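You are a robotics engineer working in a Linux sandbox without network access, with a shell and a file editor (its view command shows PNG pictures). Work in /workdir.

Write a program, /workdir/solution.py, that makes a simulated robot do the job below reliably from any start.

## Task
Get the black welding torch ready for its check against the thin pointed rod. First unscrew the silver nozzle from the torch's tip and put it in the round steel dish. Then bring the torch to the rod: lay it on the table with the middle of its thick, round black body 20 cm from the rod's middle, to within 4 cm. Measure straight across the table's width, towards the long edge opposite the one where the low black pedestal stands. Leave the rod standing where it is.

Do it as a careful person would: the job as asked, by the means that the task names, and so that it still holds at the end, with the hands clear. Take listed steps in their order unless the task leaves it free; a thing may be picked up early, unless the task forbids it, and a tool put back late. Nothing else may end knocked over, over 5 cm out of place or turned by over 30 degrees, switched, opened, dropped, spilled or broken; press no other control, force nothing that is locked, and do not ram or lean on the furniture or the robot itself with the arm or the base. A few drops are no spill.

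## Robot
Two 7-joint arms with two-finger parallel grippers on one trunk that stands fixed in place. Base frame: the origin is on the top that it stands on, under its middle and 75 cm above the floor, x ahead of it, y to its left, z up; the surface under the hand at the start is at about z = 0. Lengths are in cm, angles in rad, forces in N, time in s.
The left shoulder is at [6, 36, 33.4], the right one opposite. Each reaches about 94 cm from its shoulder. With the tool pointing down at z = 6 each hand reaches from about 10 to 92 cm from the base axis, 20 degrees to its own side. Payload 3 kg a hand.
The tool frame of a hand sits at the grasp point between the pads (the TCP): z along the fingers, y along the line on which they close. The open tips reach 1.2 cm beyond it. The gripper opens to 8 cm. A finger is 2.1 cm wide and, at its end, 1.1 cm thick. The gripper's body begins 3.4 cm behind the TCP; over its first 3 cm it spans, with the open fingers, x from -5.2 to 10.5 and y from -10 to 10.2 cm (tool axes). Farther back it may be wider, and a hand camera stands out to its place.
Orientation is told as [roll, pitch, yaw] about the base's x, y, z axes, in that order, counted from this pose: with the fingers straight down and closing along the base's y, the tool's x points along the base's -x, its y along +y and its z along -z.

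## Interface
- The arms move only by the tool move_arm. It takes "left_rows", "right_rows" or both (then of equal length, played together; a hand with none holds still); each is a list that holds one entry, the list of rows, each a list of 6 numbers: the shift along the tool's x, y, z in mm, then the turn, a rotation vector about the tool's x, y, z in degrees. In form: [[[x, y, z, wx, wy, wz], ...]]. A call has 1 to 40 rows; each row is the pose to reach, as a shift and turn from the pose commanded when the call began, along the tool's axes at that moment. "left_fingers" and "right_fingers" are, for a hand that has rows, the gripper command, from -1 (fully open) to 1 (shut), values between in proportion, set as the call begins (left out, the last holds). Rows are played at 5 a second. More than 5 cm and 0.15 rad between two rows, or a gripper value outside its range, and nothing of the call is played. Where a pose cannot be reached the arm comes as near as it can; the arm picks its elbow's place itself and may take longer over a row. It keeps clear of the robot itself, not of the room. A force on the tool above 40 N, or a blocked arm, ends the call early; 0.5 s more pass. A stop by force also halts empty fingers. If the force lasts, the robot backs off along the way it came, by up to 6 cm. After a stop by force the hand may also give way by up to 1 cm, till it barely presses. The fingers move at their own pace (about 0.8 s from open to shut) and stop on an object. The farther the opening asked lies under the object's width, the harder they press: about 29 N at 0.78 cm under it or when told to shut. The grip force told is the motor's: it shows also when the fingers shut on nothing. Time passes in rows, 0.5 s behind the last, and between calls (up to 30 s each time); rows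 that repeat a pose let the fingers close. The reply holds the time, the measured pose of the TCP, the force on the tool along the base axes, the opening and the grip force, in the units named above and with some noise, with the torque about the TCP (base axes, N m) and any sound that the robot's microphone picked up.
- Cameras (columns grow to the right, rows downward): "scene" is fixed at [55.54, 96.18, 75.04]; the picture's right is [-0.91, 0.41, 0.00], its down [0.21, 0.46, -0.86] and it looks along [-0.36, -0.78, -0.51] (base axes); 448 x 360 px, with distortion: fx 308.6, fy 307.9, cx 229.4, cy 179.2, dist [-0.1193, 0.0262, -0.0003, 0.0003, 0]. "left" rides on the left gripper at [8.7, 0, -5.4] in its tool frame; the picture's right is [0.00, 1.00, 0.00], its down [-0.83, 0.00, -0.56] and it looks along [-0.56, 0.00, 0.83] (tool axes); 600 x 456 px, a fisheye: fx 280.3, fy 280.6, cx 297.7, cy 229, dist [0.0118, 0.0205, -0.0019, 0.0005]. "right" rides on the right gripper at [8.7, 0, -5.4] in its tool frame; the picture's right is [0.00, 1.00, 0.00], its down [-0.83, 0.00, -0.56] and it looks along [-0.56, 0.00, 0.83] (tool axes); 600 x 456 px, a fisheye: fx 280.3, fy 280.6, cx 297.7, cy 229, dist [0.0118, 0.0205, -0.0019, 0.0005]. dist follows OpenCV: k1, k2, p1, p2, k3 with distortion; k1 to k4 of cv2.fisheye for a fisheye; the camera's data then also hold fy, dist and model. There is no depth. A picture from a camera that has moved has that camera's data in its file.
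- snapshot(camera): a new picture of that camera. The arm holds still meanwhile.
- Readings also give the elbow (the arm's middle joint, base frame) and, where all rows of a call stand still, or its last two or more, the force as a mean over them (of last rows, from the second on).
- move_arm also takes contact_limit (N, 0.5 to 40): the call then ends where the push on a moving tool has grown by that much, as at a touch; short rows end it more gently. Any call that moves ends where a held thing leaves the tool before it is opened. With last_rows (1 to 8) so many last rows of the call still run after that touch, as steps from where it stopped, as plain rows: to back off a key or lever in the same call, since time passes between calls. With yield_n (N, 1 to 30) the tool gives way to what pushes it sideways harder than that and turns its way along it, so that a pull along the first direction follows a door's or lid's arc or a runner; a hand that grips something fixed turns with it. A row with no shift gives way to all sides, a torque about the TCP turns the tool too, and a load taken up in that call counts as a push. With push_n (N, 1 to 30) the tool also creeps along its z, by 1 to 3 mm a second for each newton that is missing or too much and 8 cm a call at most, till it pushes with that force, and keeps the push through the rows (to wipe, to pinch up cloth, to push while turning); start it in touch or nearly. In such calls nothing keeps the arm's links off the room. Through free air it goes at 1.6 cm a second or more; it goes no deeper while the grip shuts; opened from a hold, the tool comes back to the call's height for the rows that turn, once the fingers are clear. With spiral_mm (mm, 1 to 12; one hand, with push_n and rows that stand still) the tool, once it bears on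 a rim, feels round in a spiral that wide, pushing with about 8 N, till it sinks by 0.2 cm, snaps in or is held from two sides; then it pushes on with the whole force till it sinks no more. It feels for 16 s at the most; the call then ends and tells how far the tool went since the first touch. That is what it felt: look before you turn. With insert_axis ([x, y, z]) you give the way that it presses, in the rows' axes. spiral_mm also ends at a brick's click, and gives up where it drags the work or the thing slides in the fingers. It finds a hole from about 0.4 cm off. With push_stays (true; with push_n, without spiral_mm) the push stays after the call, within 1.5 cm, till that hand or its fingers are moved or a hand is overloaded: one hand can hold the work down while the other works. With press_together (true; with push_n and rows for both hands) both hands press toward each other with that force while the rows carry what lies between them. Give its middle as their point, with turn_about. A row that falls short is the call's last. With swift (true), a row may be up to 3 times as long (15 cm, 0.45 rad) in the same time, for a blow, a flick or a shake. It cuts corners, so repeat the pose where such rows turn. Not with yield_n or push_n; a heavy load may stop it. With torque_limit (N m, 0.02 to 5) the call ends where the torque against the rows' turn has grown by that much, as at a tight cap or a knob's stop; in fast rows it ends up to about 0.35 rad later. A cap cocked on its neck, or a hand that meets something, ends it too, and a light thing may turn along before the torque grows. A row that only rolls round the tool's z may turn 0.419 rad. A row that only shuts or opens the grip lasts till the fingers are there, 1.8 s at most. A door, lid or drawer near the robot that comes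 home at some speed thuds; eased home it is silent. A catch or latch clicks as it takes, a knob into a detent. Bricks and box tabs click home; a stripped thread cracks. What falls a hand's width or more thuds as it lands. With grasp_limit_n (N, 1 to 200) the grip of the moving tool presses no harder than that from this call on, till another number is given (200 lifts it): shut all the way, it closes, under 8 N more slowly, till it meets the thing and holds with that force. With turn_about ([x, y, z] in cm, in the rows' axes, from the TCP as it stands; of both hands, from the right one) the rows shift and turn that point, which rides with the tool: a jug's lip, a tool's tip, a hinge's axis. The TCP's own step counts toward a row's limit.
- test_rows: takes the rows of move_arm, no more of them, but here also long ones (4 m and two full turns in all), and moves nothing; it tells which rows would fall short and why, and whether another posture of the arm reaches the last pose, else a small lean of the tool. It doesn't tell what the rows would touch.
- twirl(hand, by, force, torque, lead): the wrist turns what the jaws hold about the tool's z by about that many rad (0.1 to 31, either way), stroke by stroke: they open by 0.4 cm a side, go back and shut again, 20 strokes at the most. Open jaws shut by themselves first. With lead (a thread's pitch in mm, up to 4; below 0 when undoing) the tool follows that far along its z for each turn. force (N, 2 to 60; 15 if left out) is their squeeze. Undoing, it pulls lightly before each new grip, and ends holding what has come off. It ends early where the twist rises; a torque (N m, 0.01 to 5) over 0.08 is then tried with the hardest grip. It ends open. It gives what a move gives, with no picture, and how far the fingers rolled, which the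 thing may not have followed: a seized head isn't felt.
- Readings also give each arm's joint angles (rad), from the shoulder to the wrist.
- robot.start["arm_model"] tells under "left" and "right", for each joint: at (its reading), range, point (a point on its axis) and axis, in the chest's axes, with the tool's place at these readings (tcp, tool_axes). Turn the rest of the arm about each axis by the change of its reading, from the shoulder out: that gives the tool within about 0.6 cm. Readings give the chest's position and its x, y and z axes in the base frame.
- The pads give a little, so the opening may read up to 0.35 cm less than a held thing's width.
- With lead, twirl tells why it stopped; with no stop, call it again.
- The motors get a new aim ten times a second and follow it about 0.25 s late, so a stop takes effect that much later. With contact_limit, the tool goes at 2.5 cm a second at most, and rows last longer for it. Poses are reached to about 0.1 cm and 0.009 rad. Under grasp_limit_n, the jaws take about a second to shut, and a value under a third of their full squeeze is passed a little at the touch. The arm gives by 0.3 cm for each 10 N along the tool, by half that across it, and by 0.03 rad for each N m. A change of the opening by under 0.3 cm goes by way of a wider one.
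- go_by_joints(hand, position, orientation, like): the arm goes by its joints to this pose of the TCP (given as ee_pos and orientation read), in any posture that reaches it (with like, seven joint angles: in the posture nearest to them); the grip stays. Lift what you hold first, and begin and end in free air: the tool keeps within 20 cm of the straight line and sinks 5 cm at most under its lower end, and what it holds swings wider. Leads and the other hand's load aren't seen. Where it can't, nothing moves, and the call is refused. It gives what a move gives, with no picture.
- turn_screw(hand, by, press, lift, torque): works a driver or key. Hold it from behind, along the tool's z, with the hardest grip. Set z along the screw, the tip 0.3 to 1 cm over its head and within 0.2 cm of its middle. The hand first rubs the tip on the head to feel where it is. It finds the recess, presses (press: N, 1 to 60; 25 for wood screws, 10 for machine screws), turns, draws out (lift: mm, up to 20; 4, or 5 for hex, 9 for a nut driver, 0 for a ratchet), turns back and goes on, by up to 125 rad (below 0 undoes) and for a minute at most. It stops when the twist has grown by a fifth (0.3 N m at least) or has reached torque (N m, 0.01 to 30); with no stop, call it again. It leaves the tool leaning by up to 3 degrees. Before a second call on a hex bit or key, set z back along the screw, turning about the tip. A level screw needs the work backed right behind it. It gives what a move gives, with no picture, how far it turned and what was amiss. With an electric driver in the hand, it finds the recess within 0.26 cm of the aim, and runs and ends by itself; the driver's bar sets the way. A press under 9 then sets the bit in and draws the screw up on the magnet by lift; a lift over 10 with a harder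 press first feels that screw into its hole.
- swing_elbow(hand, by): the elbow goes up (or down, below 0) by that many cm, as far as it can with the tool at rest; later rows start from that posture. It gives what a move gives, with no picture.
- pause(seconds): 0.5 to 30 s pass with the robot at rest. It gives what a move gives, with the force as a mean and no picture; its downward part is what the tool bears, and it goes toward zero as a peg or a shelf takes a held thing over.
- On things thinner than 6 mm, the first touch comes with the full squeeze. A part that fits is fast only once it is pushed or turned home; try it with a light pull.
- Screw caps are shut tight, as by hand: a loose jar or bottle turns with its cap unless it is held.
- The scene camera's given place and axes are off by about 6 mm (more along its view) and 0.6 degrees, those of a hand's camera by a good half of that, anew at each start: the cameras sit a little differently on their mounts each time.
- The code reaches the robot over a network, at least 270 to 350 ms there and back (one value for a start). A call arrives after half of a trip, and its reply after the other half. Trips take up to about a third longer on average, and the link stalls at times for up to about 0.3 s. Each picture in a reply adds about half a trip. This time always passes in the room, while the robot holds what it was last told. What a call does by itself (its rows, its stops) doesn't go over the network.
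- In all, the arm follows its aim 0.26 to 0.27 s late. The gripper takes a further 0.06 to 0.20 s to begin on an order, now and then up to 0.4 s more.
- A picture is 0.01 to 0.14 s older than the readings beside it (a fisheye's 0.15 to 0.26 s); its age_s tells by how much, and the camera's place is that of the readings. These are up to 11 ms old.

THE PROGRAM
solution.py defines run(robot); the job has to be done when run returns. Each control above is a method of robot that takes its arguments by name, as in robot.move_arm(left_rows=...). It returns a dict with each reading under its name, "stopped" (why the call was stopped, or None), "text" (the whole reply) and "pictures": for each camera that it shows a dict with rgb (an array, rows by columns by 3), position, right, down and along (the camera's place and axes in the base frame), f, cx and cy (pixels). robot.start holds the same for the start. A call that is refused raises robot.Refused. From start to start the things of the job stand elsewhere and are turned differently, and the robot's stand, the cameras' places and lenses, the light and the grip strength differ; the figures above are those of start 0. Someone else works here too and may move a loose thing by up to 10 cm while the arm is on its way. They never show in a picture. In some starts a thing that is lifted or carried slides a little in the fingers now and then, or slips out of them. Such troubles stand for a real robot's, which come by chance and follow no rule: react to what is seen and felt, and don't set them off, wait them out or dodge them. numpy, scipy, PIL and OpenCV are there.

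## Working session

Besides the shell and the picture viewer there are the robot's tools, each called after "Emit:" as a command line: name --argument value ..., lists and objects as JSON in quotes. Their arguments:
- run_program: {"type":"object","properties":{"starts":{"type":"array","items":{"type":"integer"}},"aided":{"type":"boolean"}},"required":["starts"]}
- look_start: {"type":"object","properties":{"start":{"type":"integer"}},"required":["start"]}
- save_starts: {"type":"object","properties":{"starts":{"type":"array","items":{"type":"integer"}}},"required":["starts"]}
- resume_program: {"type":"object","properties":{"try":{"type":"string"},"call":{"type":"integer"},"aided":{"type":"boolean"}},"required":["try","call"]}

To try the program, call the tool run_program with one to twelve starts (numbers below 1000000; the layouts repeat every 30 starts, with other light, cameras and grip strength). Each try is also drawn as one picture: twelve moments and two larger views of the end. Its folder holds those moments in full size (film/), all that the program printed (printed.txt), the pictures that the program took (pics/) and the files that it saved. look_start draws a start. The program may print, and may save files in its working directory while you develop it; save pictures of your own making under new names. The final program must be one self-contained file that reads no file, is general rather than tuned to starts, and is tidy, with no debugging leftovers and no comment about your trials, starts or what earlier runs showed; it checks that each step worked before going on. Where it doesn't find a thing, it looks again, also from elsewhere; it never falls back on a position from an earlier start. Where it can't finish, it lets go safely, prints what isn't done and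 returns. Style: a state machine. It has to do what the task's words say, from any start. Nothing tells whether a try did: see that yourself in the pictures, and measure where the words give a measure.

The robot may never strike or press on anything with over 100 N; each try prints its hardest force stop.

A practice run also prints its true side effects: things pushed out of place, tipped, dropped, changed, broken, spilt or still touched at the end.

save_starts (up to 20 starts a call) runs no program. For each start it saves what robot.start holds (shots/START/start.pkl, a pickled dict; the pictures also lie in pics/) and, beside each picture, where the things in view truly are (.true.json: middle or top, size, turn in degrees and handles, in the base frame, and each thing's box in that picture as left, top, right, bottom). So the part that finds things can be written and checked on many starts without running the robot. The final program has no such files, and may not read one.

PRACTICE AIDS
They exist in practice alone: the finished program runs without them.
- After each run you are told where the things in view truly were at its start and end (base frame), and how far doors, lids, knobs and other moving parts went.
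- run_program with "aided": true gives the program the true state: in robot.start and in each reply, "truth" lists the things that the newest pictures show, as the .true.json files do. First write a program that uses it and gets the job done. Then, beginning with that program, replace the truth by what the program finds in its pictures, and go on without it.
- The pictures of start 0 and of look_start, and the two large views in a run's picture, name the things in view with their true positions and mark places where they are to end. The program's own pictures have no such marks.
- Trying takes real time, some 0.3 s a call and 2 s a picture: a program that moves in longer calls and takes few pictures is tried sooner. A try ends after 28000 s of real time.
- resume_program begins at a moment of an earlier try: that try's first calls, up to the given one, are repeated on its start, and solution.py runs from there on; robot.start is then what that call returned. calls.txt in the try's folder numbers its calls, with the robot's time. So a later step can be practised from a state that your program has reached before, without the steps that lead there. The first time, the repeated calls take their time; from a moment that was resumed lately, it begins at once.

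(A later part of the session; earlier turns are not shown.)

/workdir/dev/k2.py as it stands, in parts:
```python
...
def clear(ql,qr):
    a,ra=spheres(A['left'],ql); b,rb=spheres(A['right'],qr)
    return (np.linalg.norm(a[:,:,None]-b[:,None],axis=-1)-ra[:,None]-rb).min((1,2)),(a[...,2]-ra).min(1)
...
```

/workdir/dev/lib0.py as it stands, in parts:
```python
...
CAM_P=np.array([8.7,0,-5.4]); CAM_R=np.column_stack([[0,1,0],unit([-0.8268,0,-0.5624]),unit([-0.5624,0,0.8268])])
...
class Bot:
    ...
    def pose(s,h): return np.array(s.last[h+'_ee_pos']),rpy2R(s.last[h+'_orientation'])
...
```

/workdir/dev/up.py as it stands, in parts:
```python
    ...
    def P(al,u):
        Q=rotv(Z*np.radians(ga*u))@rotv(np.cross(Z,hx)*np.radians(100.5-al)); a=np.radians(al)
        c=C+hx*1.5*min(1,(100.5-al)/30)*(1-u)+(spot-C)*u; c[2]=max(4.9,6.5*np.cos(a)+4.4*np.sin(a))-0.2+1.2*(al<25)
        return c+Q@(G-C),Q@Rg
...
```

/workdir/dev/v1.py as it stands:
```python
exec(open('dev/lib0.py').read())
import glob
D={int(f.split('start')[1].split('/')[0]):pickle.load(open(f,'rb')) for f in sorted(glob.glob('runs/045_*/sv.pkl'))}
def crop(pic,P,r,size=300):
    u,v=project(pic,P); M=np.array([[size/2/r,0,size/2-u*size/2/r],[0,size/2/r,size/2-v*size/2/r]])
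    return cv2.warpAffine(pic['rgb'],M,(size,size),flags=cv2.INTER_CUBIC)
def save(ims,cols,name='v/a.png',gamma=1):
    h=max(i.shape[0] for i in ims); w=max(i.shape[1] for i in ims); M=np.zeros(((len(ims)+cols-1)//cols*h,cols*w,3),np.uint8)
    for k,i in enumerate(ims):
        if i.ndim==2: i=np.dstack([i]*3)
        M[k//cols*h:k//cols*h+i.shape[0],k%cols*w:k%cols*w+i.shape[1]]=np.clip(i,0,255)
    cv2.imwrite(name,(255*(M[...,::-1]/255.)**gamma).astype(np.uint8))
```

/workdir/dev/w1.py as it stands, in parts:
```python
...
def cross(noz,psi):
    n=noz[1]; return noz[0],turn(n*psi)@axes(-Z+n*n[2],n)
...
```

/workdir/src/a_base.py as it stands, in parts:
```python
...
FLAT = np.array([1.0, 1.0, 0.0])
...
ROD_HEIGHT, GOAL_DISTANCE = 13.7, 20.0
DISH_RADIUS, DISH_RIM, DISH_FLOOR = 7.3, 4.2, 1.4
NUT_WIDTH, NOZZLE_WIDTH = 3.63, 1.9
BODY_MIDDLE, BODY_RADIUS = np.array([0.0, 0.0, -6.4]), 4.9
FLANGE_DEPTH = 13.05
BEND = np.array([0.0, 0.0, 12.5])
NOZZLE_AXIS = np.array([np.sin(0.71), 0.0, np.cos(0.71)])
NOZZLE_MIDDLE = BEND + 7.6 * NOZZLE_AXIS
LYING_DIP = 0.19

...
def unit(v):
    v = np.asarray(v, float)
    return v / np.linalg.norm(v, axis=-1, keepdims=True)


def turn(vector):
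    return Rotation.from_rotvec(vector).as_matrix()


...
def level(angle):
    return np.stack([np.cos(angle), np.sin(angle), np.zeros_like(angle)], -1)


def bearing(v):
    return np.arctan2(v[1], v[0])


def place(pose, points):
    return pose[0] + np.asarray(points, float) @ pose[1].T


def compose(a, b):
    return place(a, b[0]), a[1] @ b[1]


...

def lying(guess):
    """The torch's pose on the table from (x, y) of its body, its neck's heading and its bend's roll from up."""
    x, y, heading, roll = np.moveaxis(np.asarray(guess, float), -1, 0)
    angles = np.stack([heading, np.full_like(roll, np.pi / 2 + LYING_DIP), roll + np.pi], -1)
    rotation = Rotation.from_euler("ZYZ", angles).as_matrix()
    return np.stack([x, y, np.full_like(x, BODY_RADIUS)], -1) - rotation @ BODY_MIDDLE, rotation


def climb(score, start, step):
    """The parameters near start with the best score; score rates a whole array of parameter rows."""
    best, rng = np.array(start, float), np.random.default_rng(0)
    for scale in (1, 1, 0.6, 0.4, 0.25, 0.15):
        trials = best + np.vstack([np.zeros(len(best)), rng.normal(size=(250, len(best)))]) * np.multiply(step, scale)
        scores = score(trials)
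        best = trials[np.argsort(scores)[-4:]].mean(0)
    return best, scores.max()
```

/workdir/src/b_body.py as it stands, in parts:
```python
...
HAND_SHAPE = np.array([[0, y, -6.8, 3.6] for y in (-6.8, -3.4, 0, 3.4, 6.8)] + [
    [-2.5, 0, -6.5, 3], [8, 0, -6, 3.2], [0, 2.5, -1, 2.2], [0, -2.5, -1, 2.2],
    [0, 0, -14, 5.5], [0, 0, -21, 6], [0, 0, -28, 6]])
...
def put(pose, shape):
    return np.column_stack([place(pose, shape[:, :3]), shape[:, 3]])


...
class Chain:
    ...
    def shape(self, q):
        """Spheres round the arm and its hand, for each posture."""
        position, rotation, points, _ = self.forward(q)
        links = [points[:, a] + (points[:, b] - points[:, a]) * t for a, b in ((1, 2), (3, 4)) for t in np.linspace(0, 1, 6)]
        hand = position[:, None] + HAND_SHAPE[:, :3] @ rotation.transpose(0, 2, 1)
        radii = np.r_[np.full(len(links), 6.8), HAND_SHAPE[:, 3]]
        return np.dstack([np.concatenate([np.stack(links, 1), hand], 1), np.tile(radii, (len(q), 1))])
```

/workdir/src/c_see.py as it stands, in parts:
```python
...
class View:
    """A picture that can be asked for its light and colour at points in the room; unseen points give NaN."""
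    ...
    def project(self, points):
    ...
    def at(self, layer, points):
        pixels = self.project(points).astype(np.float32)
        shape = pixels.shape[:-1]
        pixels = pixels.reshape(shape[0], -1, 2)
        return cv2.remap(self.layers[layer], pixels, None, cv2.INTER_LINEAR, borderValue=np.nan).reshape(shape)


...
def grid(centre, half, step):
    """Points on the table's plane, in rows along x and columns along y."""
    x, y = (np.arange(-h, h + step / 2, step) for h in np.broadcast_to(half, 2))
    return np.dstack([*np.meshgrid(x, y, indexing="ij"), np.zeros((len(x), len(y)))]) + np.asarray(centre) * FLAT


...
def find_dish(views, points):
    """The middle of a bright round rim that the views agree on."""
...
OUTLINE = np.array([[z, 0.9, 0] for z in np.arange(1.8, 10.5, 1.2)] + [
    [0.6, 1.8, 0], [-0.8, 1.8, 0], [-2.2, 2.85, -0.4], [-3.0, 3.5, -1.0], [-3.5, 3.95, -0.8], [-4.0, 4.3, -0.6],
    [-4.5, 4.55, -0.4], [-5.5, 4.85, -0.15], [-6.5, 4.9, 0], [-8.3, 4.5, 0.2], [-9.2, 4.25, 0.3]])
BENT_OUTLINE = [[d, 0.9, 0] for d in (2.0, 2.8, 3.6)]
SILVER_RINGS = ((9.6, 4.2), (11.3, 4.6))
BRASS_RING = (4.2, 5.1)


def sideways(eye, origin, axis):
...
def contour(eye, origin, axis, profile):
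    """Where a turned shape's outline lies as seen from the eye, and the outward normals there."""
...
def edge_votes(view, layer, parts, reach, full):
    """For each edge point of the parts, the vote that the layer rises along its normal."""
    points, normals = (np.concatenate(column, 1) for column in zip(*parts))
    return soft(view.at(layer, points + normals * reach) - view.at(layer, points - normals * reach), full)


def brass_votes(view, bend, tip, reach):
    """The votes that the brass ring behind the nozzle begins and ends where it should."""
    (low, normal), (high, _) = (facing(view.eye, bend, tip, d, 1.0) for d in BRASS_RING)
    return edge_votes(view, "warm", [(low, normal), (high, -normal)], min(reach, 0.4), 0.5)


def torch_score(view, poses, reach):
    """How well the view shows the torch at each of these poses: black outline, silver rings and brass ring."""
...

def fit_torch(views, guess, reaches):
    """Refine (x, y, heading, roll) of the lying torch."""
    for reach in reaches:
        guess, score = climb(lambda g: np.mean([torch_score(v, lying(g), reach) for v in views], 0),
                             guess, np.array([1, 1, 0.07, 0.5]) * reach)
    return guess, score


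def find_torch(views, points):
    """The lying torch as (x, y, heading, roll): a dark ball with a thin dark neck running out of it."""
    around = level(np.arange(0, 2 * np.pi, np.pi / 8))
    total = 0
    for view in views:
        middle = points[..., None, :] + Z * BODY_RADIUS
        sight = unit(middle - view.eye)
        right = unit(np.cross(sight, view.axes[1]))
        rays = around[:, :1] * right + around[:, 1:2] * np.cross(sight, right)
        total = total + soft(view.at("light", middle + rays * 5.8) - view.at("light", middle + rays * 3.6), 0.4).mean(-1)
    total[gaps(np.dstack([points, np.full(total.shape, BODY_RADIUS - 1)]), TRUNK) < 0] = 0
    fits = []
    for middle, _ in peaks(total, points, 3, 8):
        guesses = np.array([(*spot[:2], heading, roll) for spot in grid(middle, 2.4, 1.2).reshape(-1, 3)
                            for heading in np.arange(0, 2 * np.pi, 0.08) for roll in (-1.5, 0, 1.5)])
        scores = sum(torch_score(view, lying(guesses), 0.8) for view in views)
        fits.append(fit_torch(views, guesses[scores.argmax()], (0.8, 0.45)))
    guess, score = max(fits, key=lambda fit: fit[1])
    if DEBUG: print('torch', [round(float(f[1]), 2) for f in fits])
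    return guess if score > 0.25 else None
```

```bash
cd /workdir; python3 - <<'E'
import re
s=open('src/a_base.py').read()
old=s[s.index('def lying(guess):'):s.index('def climb(')]
new='''def torch_at(stance):
    """The torch's pose from a stance: its body's x, y, z, the neck's heading and tilt, and the bend's roll."""
    angles = (stance[..., 3:] + [0, 0, np.pi]).reshape(-1, 3)
    rotation = Rotation.from_euler("ZYZ", angles).as_matrix().reshape(*stance.shape[:-1], 3, 3)
    return stance[..., :3] - rotation @ BODY_MIDDLE, rotation


def lying(x, y, heading, roll):
    """The stance of the torch as it lies on the table."""
    return np.stack(np.broadcast_arrays(x, y, BODY_RADIUS, heading, LYING_TILT, roll), -1).astype(float)


def standing(x, y, heading, roll):
    """The stance of the torch as it stands on its flange."""
    return lying(x, y, heading, roll) + [0, 0, FLANGE_DEPTH + BODY_MIDDLE[2] - BODY_RADIUS, 0, -LYING_TILT, 0]


'''
s=s.replace(old,new).replace('LYING_DIP = 0.19','LYING_TILT = 1.76')
s=s.replace('''def place(pose, points):
    return pose[0] + np.asarray(points, float) @ pose[1].T


def compose(a, b):
    return place(a, b[0]), a[1] @ b[1]
''','''def compose(a, b):
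    return a[0] + a[1] @ b[0], a[1] @ b[1]
''')
open('src/a_base.py','w').write(s)

s=open('src/b_body.py').read()
s=s.replace('''    return np.column_stack([place(pose, shape[:, :3]), shape[:, 3]])
''','''    """A shape's spheres at one pose or at many."""
    centres = pose[0][..., None, :] + shape[:, :3] @ np.swapaxes(pose[1], -1, -2)
    return np.concatenate([centres, np.broadcast_to(shape[:, 3:], centres[..., :1].shape)], -1)
''')
s=s.replace('''        hand = position[:, None] + HAND_SHAPE[:, :3] @ rotation.transpose(0, 2, 1)
        radii = np.r_[np.full(len(links), 6.8), HAND_SHAPE[:, 3]]
        return np.dstack([np.concatenate([np.stack(links, 1), hand], 1), np.tile(radii, (len(q), 1))])''','''        links = np.dstack([np.stack(links, 1), np.full((len(q), len(links)), 6.8)])
        return np.hstack([links, put((position, rotation), HAND_SHAPE)])''')
open('src/b_body.py','w').write(s)

s=open('src/c_see.py').read()
s=re.sub(r"if DEBUG: print\(",'DBG(',s)
old=s[s.index('def fit_torch('):s.index('def find_torch(')]
new='''def fit_torch(views, stance, reaches):
    """Refine the lying torch's stance."""
    for reach in reaches:
        stance, score = climb(lambda trials: np.mean([torch_score(view, torch_at(trials), reach) for view in views], 0),
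                              stance, np.array([1, 1, 0, 0.07, 0, 0.5]) * reach)
    return stance, score


'''
s=s.replace(old,new)
s=s.replace('''        guesses = np.array([(*spot[:2], heading, roll) for spot in grid(middle, 2.4, 1.2).reshape(-1, 3)
                            for heading in np.arange(0, 2 * np.pi, 0.08) for roll in (-1.5, 0, 1.5)])
        scores = sum(torch_score(view, lying(guesses), 0.8) for view in views)
        fits.append(fit_torch(views, guesses[scores.argmax()], (0.8, 0.45)))
    guess, score = max(fits, key=lambda fit: fit[1])''','''        near = np.linspace(-2.4, 2.4, 5)
        trials = lying(*np.meshgrid(middle[0] + near, middle[1] + near, np.arange(0, 2 * np.pi, 0.08), [-1.5, 0, 1.5]))
        trials = trials.reshape(-1, 6)
        scores = sum(torch_score(view, torch_at(trials), 0.8) for view in views)
        fits.append(fit_torch(views, trials[scores.argmax()], (0.8, 0.45)))
    stance, score = max(fits, key=lambda fit: fit[1])''').replace('return guess if score > 0.25 else None','return stance if score > 0.25 else None')
s=s.replace('"""The lying torch as (x, y, heading, roll): a dark','"""The lying torch\'s stance: a dark')
s+='''

def fit_nozzle(views, pose):
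    """The pose, near the given one, at which the views show the standing torch's neck and nozzle; and its score."""
    def varied(change):
        rotation = turn(change[..., 3:]) @ pose[1]
        return pose[0] + change[..., :3], rotation

    def score(view, poses, reach):
        origin, rotation = poses
        bend, tip = origin + rotation @ BEND, rotation @ NOZZLE_AXIS
        black = [contour(view.eye, origin, rotation[..., 2], OUTLINE[2:8]), contour(view.eye, bend, tip, BENT_OUTLINE)]
        silver = [contour(view.eye, bend, tip, NOZZLE_OUTLINE)]
        return np.hstack([edge_votes(view, "light", black, reach, 0.3), brass_votes(view, bend, tip, reach),
                          abs(edge_votes(view, "light", silver, min(reach, 0.2), 0.3))]).mean(1)

    change = np.zeros(6)
    for reach in (0.9, 0.5, 0.25, 0.12):
        change, best = climb(lambda trials: np.mean([score(view, varied(trials), reach) for view in views], 0)
                             - 0.01 * ((trials / [1, 1, 0.5, 0.1, 0.1, 0.3]) ** 2).sum(1),
                             change, np.array([0.6, 0.6, 0.4, 0.05, 0.05, 0.2]) * reach)
    return varied(change), best


def fit_dish(view, middle):
    """Refine the dish's middle from a close view."""
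    around = level(np.arange(0, 2 * np.pi, np.pi / 24))
    for reach in (0.8, 0.35):
        middle, score = climb(lambda trials: -edge_votes(
            view, "light", [(trials[:, None] + around * DISH_RADIUS + Z * DISH_RIM, around[None])], reach, 0.25).mean(1),
            middle, FLAT * reach)
    return middle, score


def free_places(view, dish):
    """Places for the nozzle on the dish's floor as (middle, axis), the roomiest between copper tips and wall first."""
    floor = grid(dish, DISH_FLOOR_RADIUS, 0.15) + Z * (DISH_FLOOR + 0.35)
    warm, inside = view.at("warm", floor), np.linalg.norm((floor - dish) * FLAT, axis=-1) < DISH_FLOOR_RADIUS - 0.5
    copper = floor[inside & (warm > np.nanmedian(warm[inside]) + 0.45)] * FLAT
    places = []
    for angle in np.arange(0, 2 * np.pi, np.pi / 24):
        outward, axis = level(angle), level(angle + np.pi / 2)
        beside = copper[abs((copper - dish) @ axis) < NOZZLE_LENGTH / 2 + 0.5]
        inner, outer = ((beside - dish) @ outward).max(initial=-1), np.sqrt(DISH_FLOOR_RADIUS ** 2 - NOZZLE_LENGTH ** 2 / 4)
        places.append((outer - inner, dish + outward * (inner + outer) / 2, axis))
    DBG('copper', len(copper), 'strip %.1f' % max(p[0] for p in places))
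    return [place[1:] for place in sorted(places, key=lambda place: -place[0])]
'''
s=s.replace("BRASS_RING = (4.2, 5.1)\n","BRASS_RING = (4.2, 5.1)\nNOZZLE_OUTLINE = [[d, 1.0, 0] for d in (5.6, 6.4, 7.2, 8.0, 8.8)]\n")
open('src/c_see.py','w').write(s)
s=open('src/a_base.py').read()
s=s.replace("DISH_RADIUS, DISH_RIM, DISH_FLOOR = 7.3, 4.2, 1.4\nNUT_WIDTH, NOZZLE_WIDTH = 3.63, 1.9","DISH_RADIUS, DISH_RIM, DISH_FLOOR_RADIUS, DISH_FLOOR = 7.4, 4.2, 6.3, 1.4\nNUT_WIDTH, NOZZLE_WIDTH, NOZZLE_LENGTH = 3.63, 1.9, 5.2")
open('src/a_base.py','w').write(s)
E
cat > dev/t4.py <<'E'
import time,glob,pickle,sys
def DBG(*a): print(*a,end='; ')
for f in ('a_base','b_body','c_see'): exec(open(f'src/{f}.py').read())
np.set_printoptions(precision=2,suppress=True,linewidth=200)
D={int(f.split('start')[1].split('/')[0]):pickle.load(open(f,'rb')) for f in sorted(glob.glob('runs/045_*/sv.pkl'))}
if __name__=='__main__':
  for s,d in D.items():
    v=View(d['LD']); c=np.array(d['T']['steel parts dish']['centre'])*FLAT
    m=find_dish([v],grid(c+[5,-6,0],14,0.7)); m2,sc=fit_dish(v,m); P=free_places(v,m2); tp=np.array([t['centre'] for t in d['tips']]); row=unit(tp[0]-tp[-1])
    print(s,m2-c,round(sc,2),'side %.2f'%abs((P[0][0]-c)@np.cross(Z,row)),'ang %.0f'%np.degrees(np.arccos(abs(P[0][1]@row))),[round(float(np.degrees(bearing(p[0]-m2)))) for p in P[:6]])
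E
python3 dev/t4.py
```

```text
dish 0.7 0.31; copper 277 strip 4.4; 60 [ 0.04 -0.25  0.  ] 0.86 side 3.79 ang 3 [-83, -75, 97, 105, -68, -90]
dish 0.71 0.32; copper 283 strip 4.4; 64 [0.27 0.12 0.  ] 0.9 side 3.25 ang 2 [-158, 22, 15, -165, -150, 8]
dish 0.55 0.44; copper 244 strip 4.6; 69 [-0.25 -0.07  0.  ] 0.78 side 3.48 ang 1 [-82, -90, 98, 90, -75, -98]
dish 0.75 0.32; copper 291 strip 4.4; 72 [-0.2   0.28  0.  ] 0.91 side 3.86 ang 2 [112, -68, 120, -60, 105, -75]
dish 0.71 0.44; copper 273 strip 4.6; 73 [-0.44 -0.44  0.  ] 0.87 side 3.44 ang 2 [-45, 135, -53, -38, 142, -60]
dish 0.79 0.35; copper 309 strip 4.3; 76 [ 0.17 -0.04  0.  ] 0.97 side 3.70 ang 3 [-53, 127, -60, 120, -45, -68]
dish 0.73 0.39; copper 263 strip 4.5; 79 [-0.02 -0.23  0.  ] 0.83 side 3.73 ang 1 [-82, 97, -75, -90, 105, 90]
dish 0.73 0.28; copper 237 strip 4.6; 82 [ 0.35 -0.39  0.  ] 0.86 side 3.90 ang 5 [-30, -22, -38, 158, -15, -45]
dish 0.9 0.41; copper 292 strip 4.4; 85 [-0.27 -0.09  0.  ] 0.91 side 3.56 ang 1 [120, -60, 113, -68, 128, -53]
dish 0.62 0.33; copper 239 strip 4.4; 87 [ 0.25 -0.39  0.  ] 0.84 side 3.66 ang 1 [15, -165, 7, -172, -158, 22]
dish 0.72 0.37; copper 289 strip 4.4; 88 [ 0.57 -0.12  0.  ] 0.86 side 4.11 ang 2 [0, 180, 173, -8, 7, -173]
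dish 0.77 0.34; copper 327 strip 4.4; 89 [-0.   0.2  0. ] 0.91 side 3.42 ang 2 [-135, 45, 37, -142, 53, -128]
```

```bash
cd /workdir; python3 - <<'E'
exec(open('dev/v1.py').read())
ims=[cv2.resize(D[s][k]['rgb'],None,fx=0.66,fy=0.66,interpolation=cv2.INTER_AREA) for s in(60,69,73,82) for k in('L1','RT','LD')]
save(ims,3)
E
```

```text
(no output)
```

View /workdir/v/a.png

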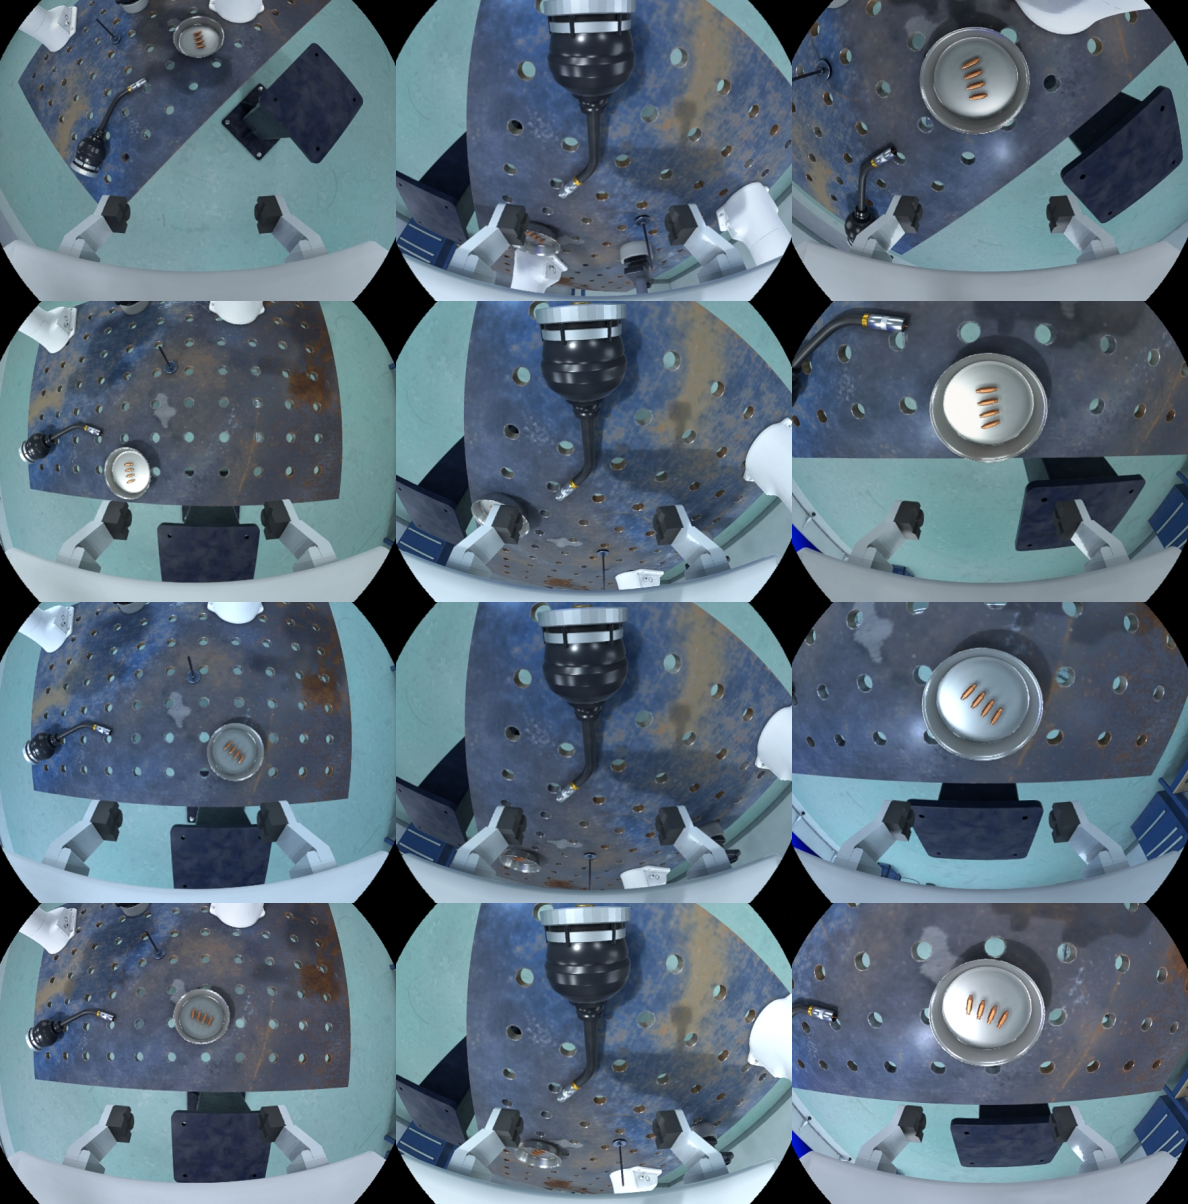

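```bash
cd /workdir; python3 - <<'E'
exec(open('dev/v1.py').read())
ims=[]
CAM=lambda pic:dict(pic,position=CAM_P,right=CAM_R[:,0],down=CAM_R[:,1],along=CAM_R[:,2])
for s in (60,69,73,82):
    d=D[s]
    for ks in(('L1','L2','LD'),('R1','R2','RT','RT2')):
        pic=CAM(d[ks[0]]); pic['rgb']=np.median([d[k]['rgb'] for k in ks],0).astype(np.uint8)
        for sd in(-1,1):
            P=np.array([0,sd*4.6,-0.5]); im=crop(pic,P,50,300); u0=project(pic,P)
            for x in(1.05,):
                for y,z in((4,1.2),(5.1,1.2),(4,-1.0),(5.1,-1)):
                    uv=(project(pic,[x,sd*y,z])-u0)*3+150; cv2.circle(im,tuple(uv.astype(int)),2,(255,0,0),-1)
            ims.append(im)
save(ims,4,gamma=0.8)
E
```

```text
(no output)
```

View /workdir/v/a.png

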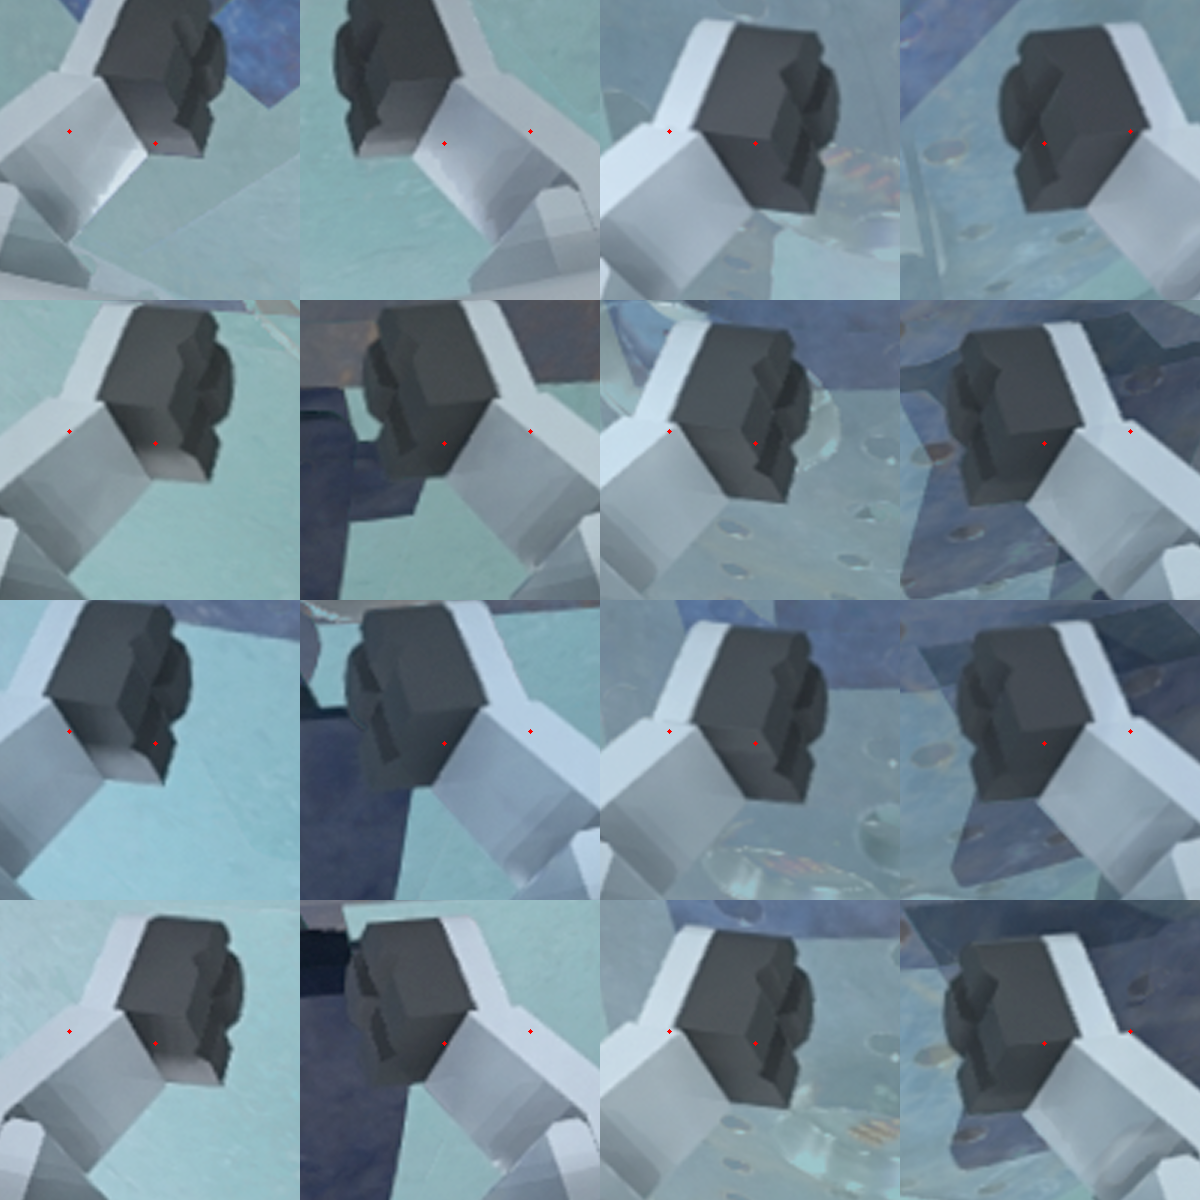

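```bash
cd /workdir; cat >> src/c_see.py <<'E'


def mounting_error(picture, tool):
    """How far a hand's camera sits from its given place, in the tool's axes, judged by the edges of the open pads."""
    view, (x, y, z) = View(picture), PAD_CORNER
    edges = [(x, y, z + d) for d in (0.1, 0.4, 0.7, 1.0, 1.3)] + [(x - d, y, z) for d in (0.15, 0.5, 0.85, 1.2, 1.5)]
    points = np.vstack([edges, np.multiply(edges, [1, -1, 1])])
    outward = np.sign(points) * Y
    error = np.zeros(3)
    for reach in (0.3, 0.12, 0.06):
        error, score = climb(lambda trials: edge_votes(view, "light", [(
            tool[0] + (points - trials[:, None]) @ tool[1].T, (outward @ tool[1].T)[None])], reach, 1.0).mean(1),
            error, np.ones(3) * reach)
    DBG('mount', error, round(float(score), 2))
    return error if score > 0.3 else np.zeros(3)
E
sed -i 's/^NOZZLE_OUTLINE = .*/&\nPAD_CORNER = (0.9, 4.85, -0.75)/' src/c_see.py
cat > dev/t5.py <<'E'
exec(open('dev/t4.py').read().split("if __name__")[0])
def tool(S,h): return np.array(S[h+'_ee_pos']),Rotation.from_euler('xyz',S[h+'_orientation']).as_matrix()@TOOL_DOWN
SS=[pickle.load(open(f'shots/{s}/start.pkl','rb')) for s in range(30)]
M=np.array([tool(S,h)[1].T@(S['pictures'][h]['position']-tool(S,h)[0]) for S in SS for h in HANDS]); print('given',M.mean(0),M.std(0))
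log=[]
def DBG(*a): log.append(a[2])
for it in range(3):
    log.clear(); E=np.array([mounting_error(S['pictures'][h],tool(S,h)) for S in SS for h in HANDS]); print(PAD_CORNER,E.mean(0),E.std(0),np.sort(log)[[0,1,2,3,30,-1]])
    PAD_CORNER=tuple(np.round(np.array(PAD_CORNER)-E.mean(0)*[1,0,1],2))
for y in (4.7,4.8,4.9,5.0):
  for x in (0.8,1.0):
    PAD_CORNER=(x,y,-0.75); log.clear(); E=np.array([mounting_error(S['pictures'][h],tool(S,h)) for S in SS[:15] for h in HANDS]); print(PAD_CORNER,E.mean(0),E.std(0),np.mean(log).round(3))
E
python3 dev/t5.py
```

```text
given [ 8.65  0.   -5.34] [0.07 0.06 0.04]
(0.9, 4.85, -0.75) [-0.09  0.   -0.24] [0.24 0.22 0.29] [0.49 0.52 0.54 0.55 0.61 0.69]
(np.float64(0.99), np.float64(4.85), np.float64(-0.51)) [-0.  0.  0.] [0.24 0.22 0.29] [0.49 0.52 0.54 0.55 0.61 0.69]
(np.float64(0.99), np.float64(4.85), np.float64(-0.51)) [-0.  0.  0.] [0.24 0.22 0.29] [0.49 0.52 0.54 0.55 0.61 0.69]
(0.8, 4.7, -0.75) [-0.44  0.03 -0.08] [0.26 0.21 0.24] 0.608
(1.0, 4.7, -0.75) [-0.24  0.03 -0.08] [0.26 0.21 0.24] 0.608
(0.8, 4.8, -0.75) [-0.28  0.03 -0.18] [0.27 0.22 0.25] 0.609
(1.0, 4.8, -0.75) [-0.08  0.03 -0.18] [0.27 0.22 0.25] 0.609
(0.8, 4.9, -0.75) [-0.12  0.03 -0.29] [0.27 0.22 0.25] 0.609
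(1.0, 4.9, -0.75) [ 0.08  0.03 -0.29] [0.27 0.22 0.25] 0.609
(0.8, 5.0, -0.75) [ 0.03  0.03 -0.39] [0.28 0.22 0.26] 0.607
(1.0, 5.0, -0.75) [ 0.23  0.03 -0.39] [0.28 0.22 0.26] 0.607
```

```bash
cd /workdir; sed -i 's/^PAD_CORNER = .*/PAD_CORNER = (1.0, 4.85, -0.52)/' src/c_see.py
cat > dev/t6.py <<'E'
exec(open('dev/t4.py').read().split("if __name__")[0])
def DBG(*a): pass
CP=np.array([8.65,0,-5.34]); CR=np.column_stack([[0,1,0],unit([-0.8268,0,-0.5624]),unit([-0.5624,0,0.8268])])
def toolof(p):
    R=np.column_stack([p['right'],p['down'],p['along']])@CR.T; return np.array(p['position'])-R@CP,R
def fix(p,e): return dict(p,position=np.array(p['position'])+toolof(p)[1]@e)
if __name__=='__main__':
  out=[]
  for s,d in D.items():
    eL=mounting_error(d['L1'],toolof(d['L1'])); eR=mounting_error(d['R1'],toolof(d['R1'])); eR2=mounting_error(d['RT'],toolof(d['RT']))
    c=np.array(d['T']['steel parts dish']['centre'])*FLAT; t=d['torch']; C=t['B']+18.9*t['ax']; row=[]
    for k in(0,1):
        m,_=fit_dish(View(fix(d['LD'],eL*k)),c)
        st,sc=fit_torch([View(fix(d[n],eR*k)) for n in('RT','RT2')],lying(*C[:2],bearing(-t['ax'])+0.04,1.5),(0.6,0.3,0.15)); e=torch_at(st)[0]-(t['B']+12.5*t['ax'])
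        row+=[*(m-c)[:2],e@t['ax'],e@np.cross(Z,t['ax']),st[5],sc]
    print(s,np.array(row),eR-eR2); out.append(row)
  print(np.mean(out,0)); print(np.std(out,0))
E
python3 dev/t6.py
```

```text
60 [ 0.03 -0.25  0.46  0.19  1.22  0.73 -0.11  0.09  0.25  0.46  1.43  0.72] [ 0. -0. -0.]
64 [ 0.27  0.12 -0.41 -0.04  1.72  0.5  -0.14 -0.06  0.12  0.3   1.4   0.64] [ 0.   -0.01 -0.01]
69 [-0.25 -0.07  0.07  0.83  1.38  0.7  -0.07 -0.04  0.14  0.52  1.44  0.67] [ 0. -0. -0.]
72 [-0.2   0.28  0.29  0.89  1.36  0.72 -0.22 -0.01  0.3   0.4   1.47  0.68] [ 0.02  0.   -0.  ]
73 [-0.43 -0.44 -0.04  0.57  1.41  0.67 -0.1   0.06  0.09  0.45  1.43  0.66] [-0. -0. -0.]
76 [ 0.17 -0.05  0.56  0.52  1.46  0.68  0.07 -0.09  0.33  0.51  1.46  0.68] [ 0.01 -0.   -0.  ]
79 [-0.03 -0.23  0.45  0.56  1.55  0.55 -0.01 -0.06  0.16  0.33  1.43  0.66] [ 0.01 -0.   -0.01]
82 [ 0.35 -0.39 -0.09  0.7   1.38  0.71  0.03 -0.09  0.1   0.39  1.44  0.67] [ 0.01  0.   -0.01]
85 [-0.27 -0.09  0.16  0.27  1.57  0.5  -0.15 -0.15  0.39  0.47  1.43  0.65] [ 0.   -0.01 -0.01]
87 [ 0.25 -0.39  0.48  0.02  1.39  0.67 -0.1  -0.17  0.39  0.37  1.43  0.65] [ 0.01 -0.01 -0.  ]
88 [ 0.57 -0.12 -0.64  0.37  1.62  0.52 -0.04  0.02  0.06  0.38  1.39  0.67] [ 0.01 -0.01 -0.01]
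89 [ 0.    0.2   0.31  0.96  1.43  0.67  0.15 -0.02  0.28  0.43  1.43  0.66] [ 0.01 -0.   -0.01]
[ 0.04 -0.12  0.13  0.49  1.46  0.64 -0.06 -0.04  0.22  0.42  1.43  0.67]
[0.28 0.22 0.36 0.32 0.13 0.09 0.1  0.08 0.12 0.07 0.02 0.02]
```

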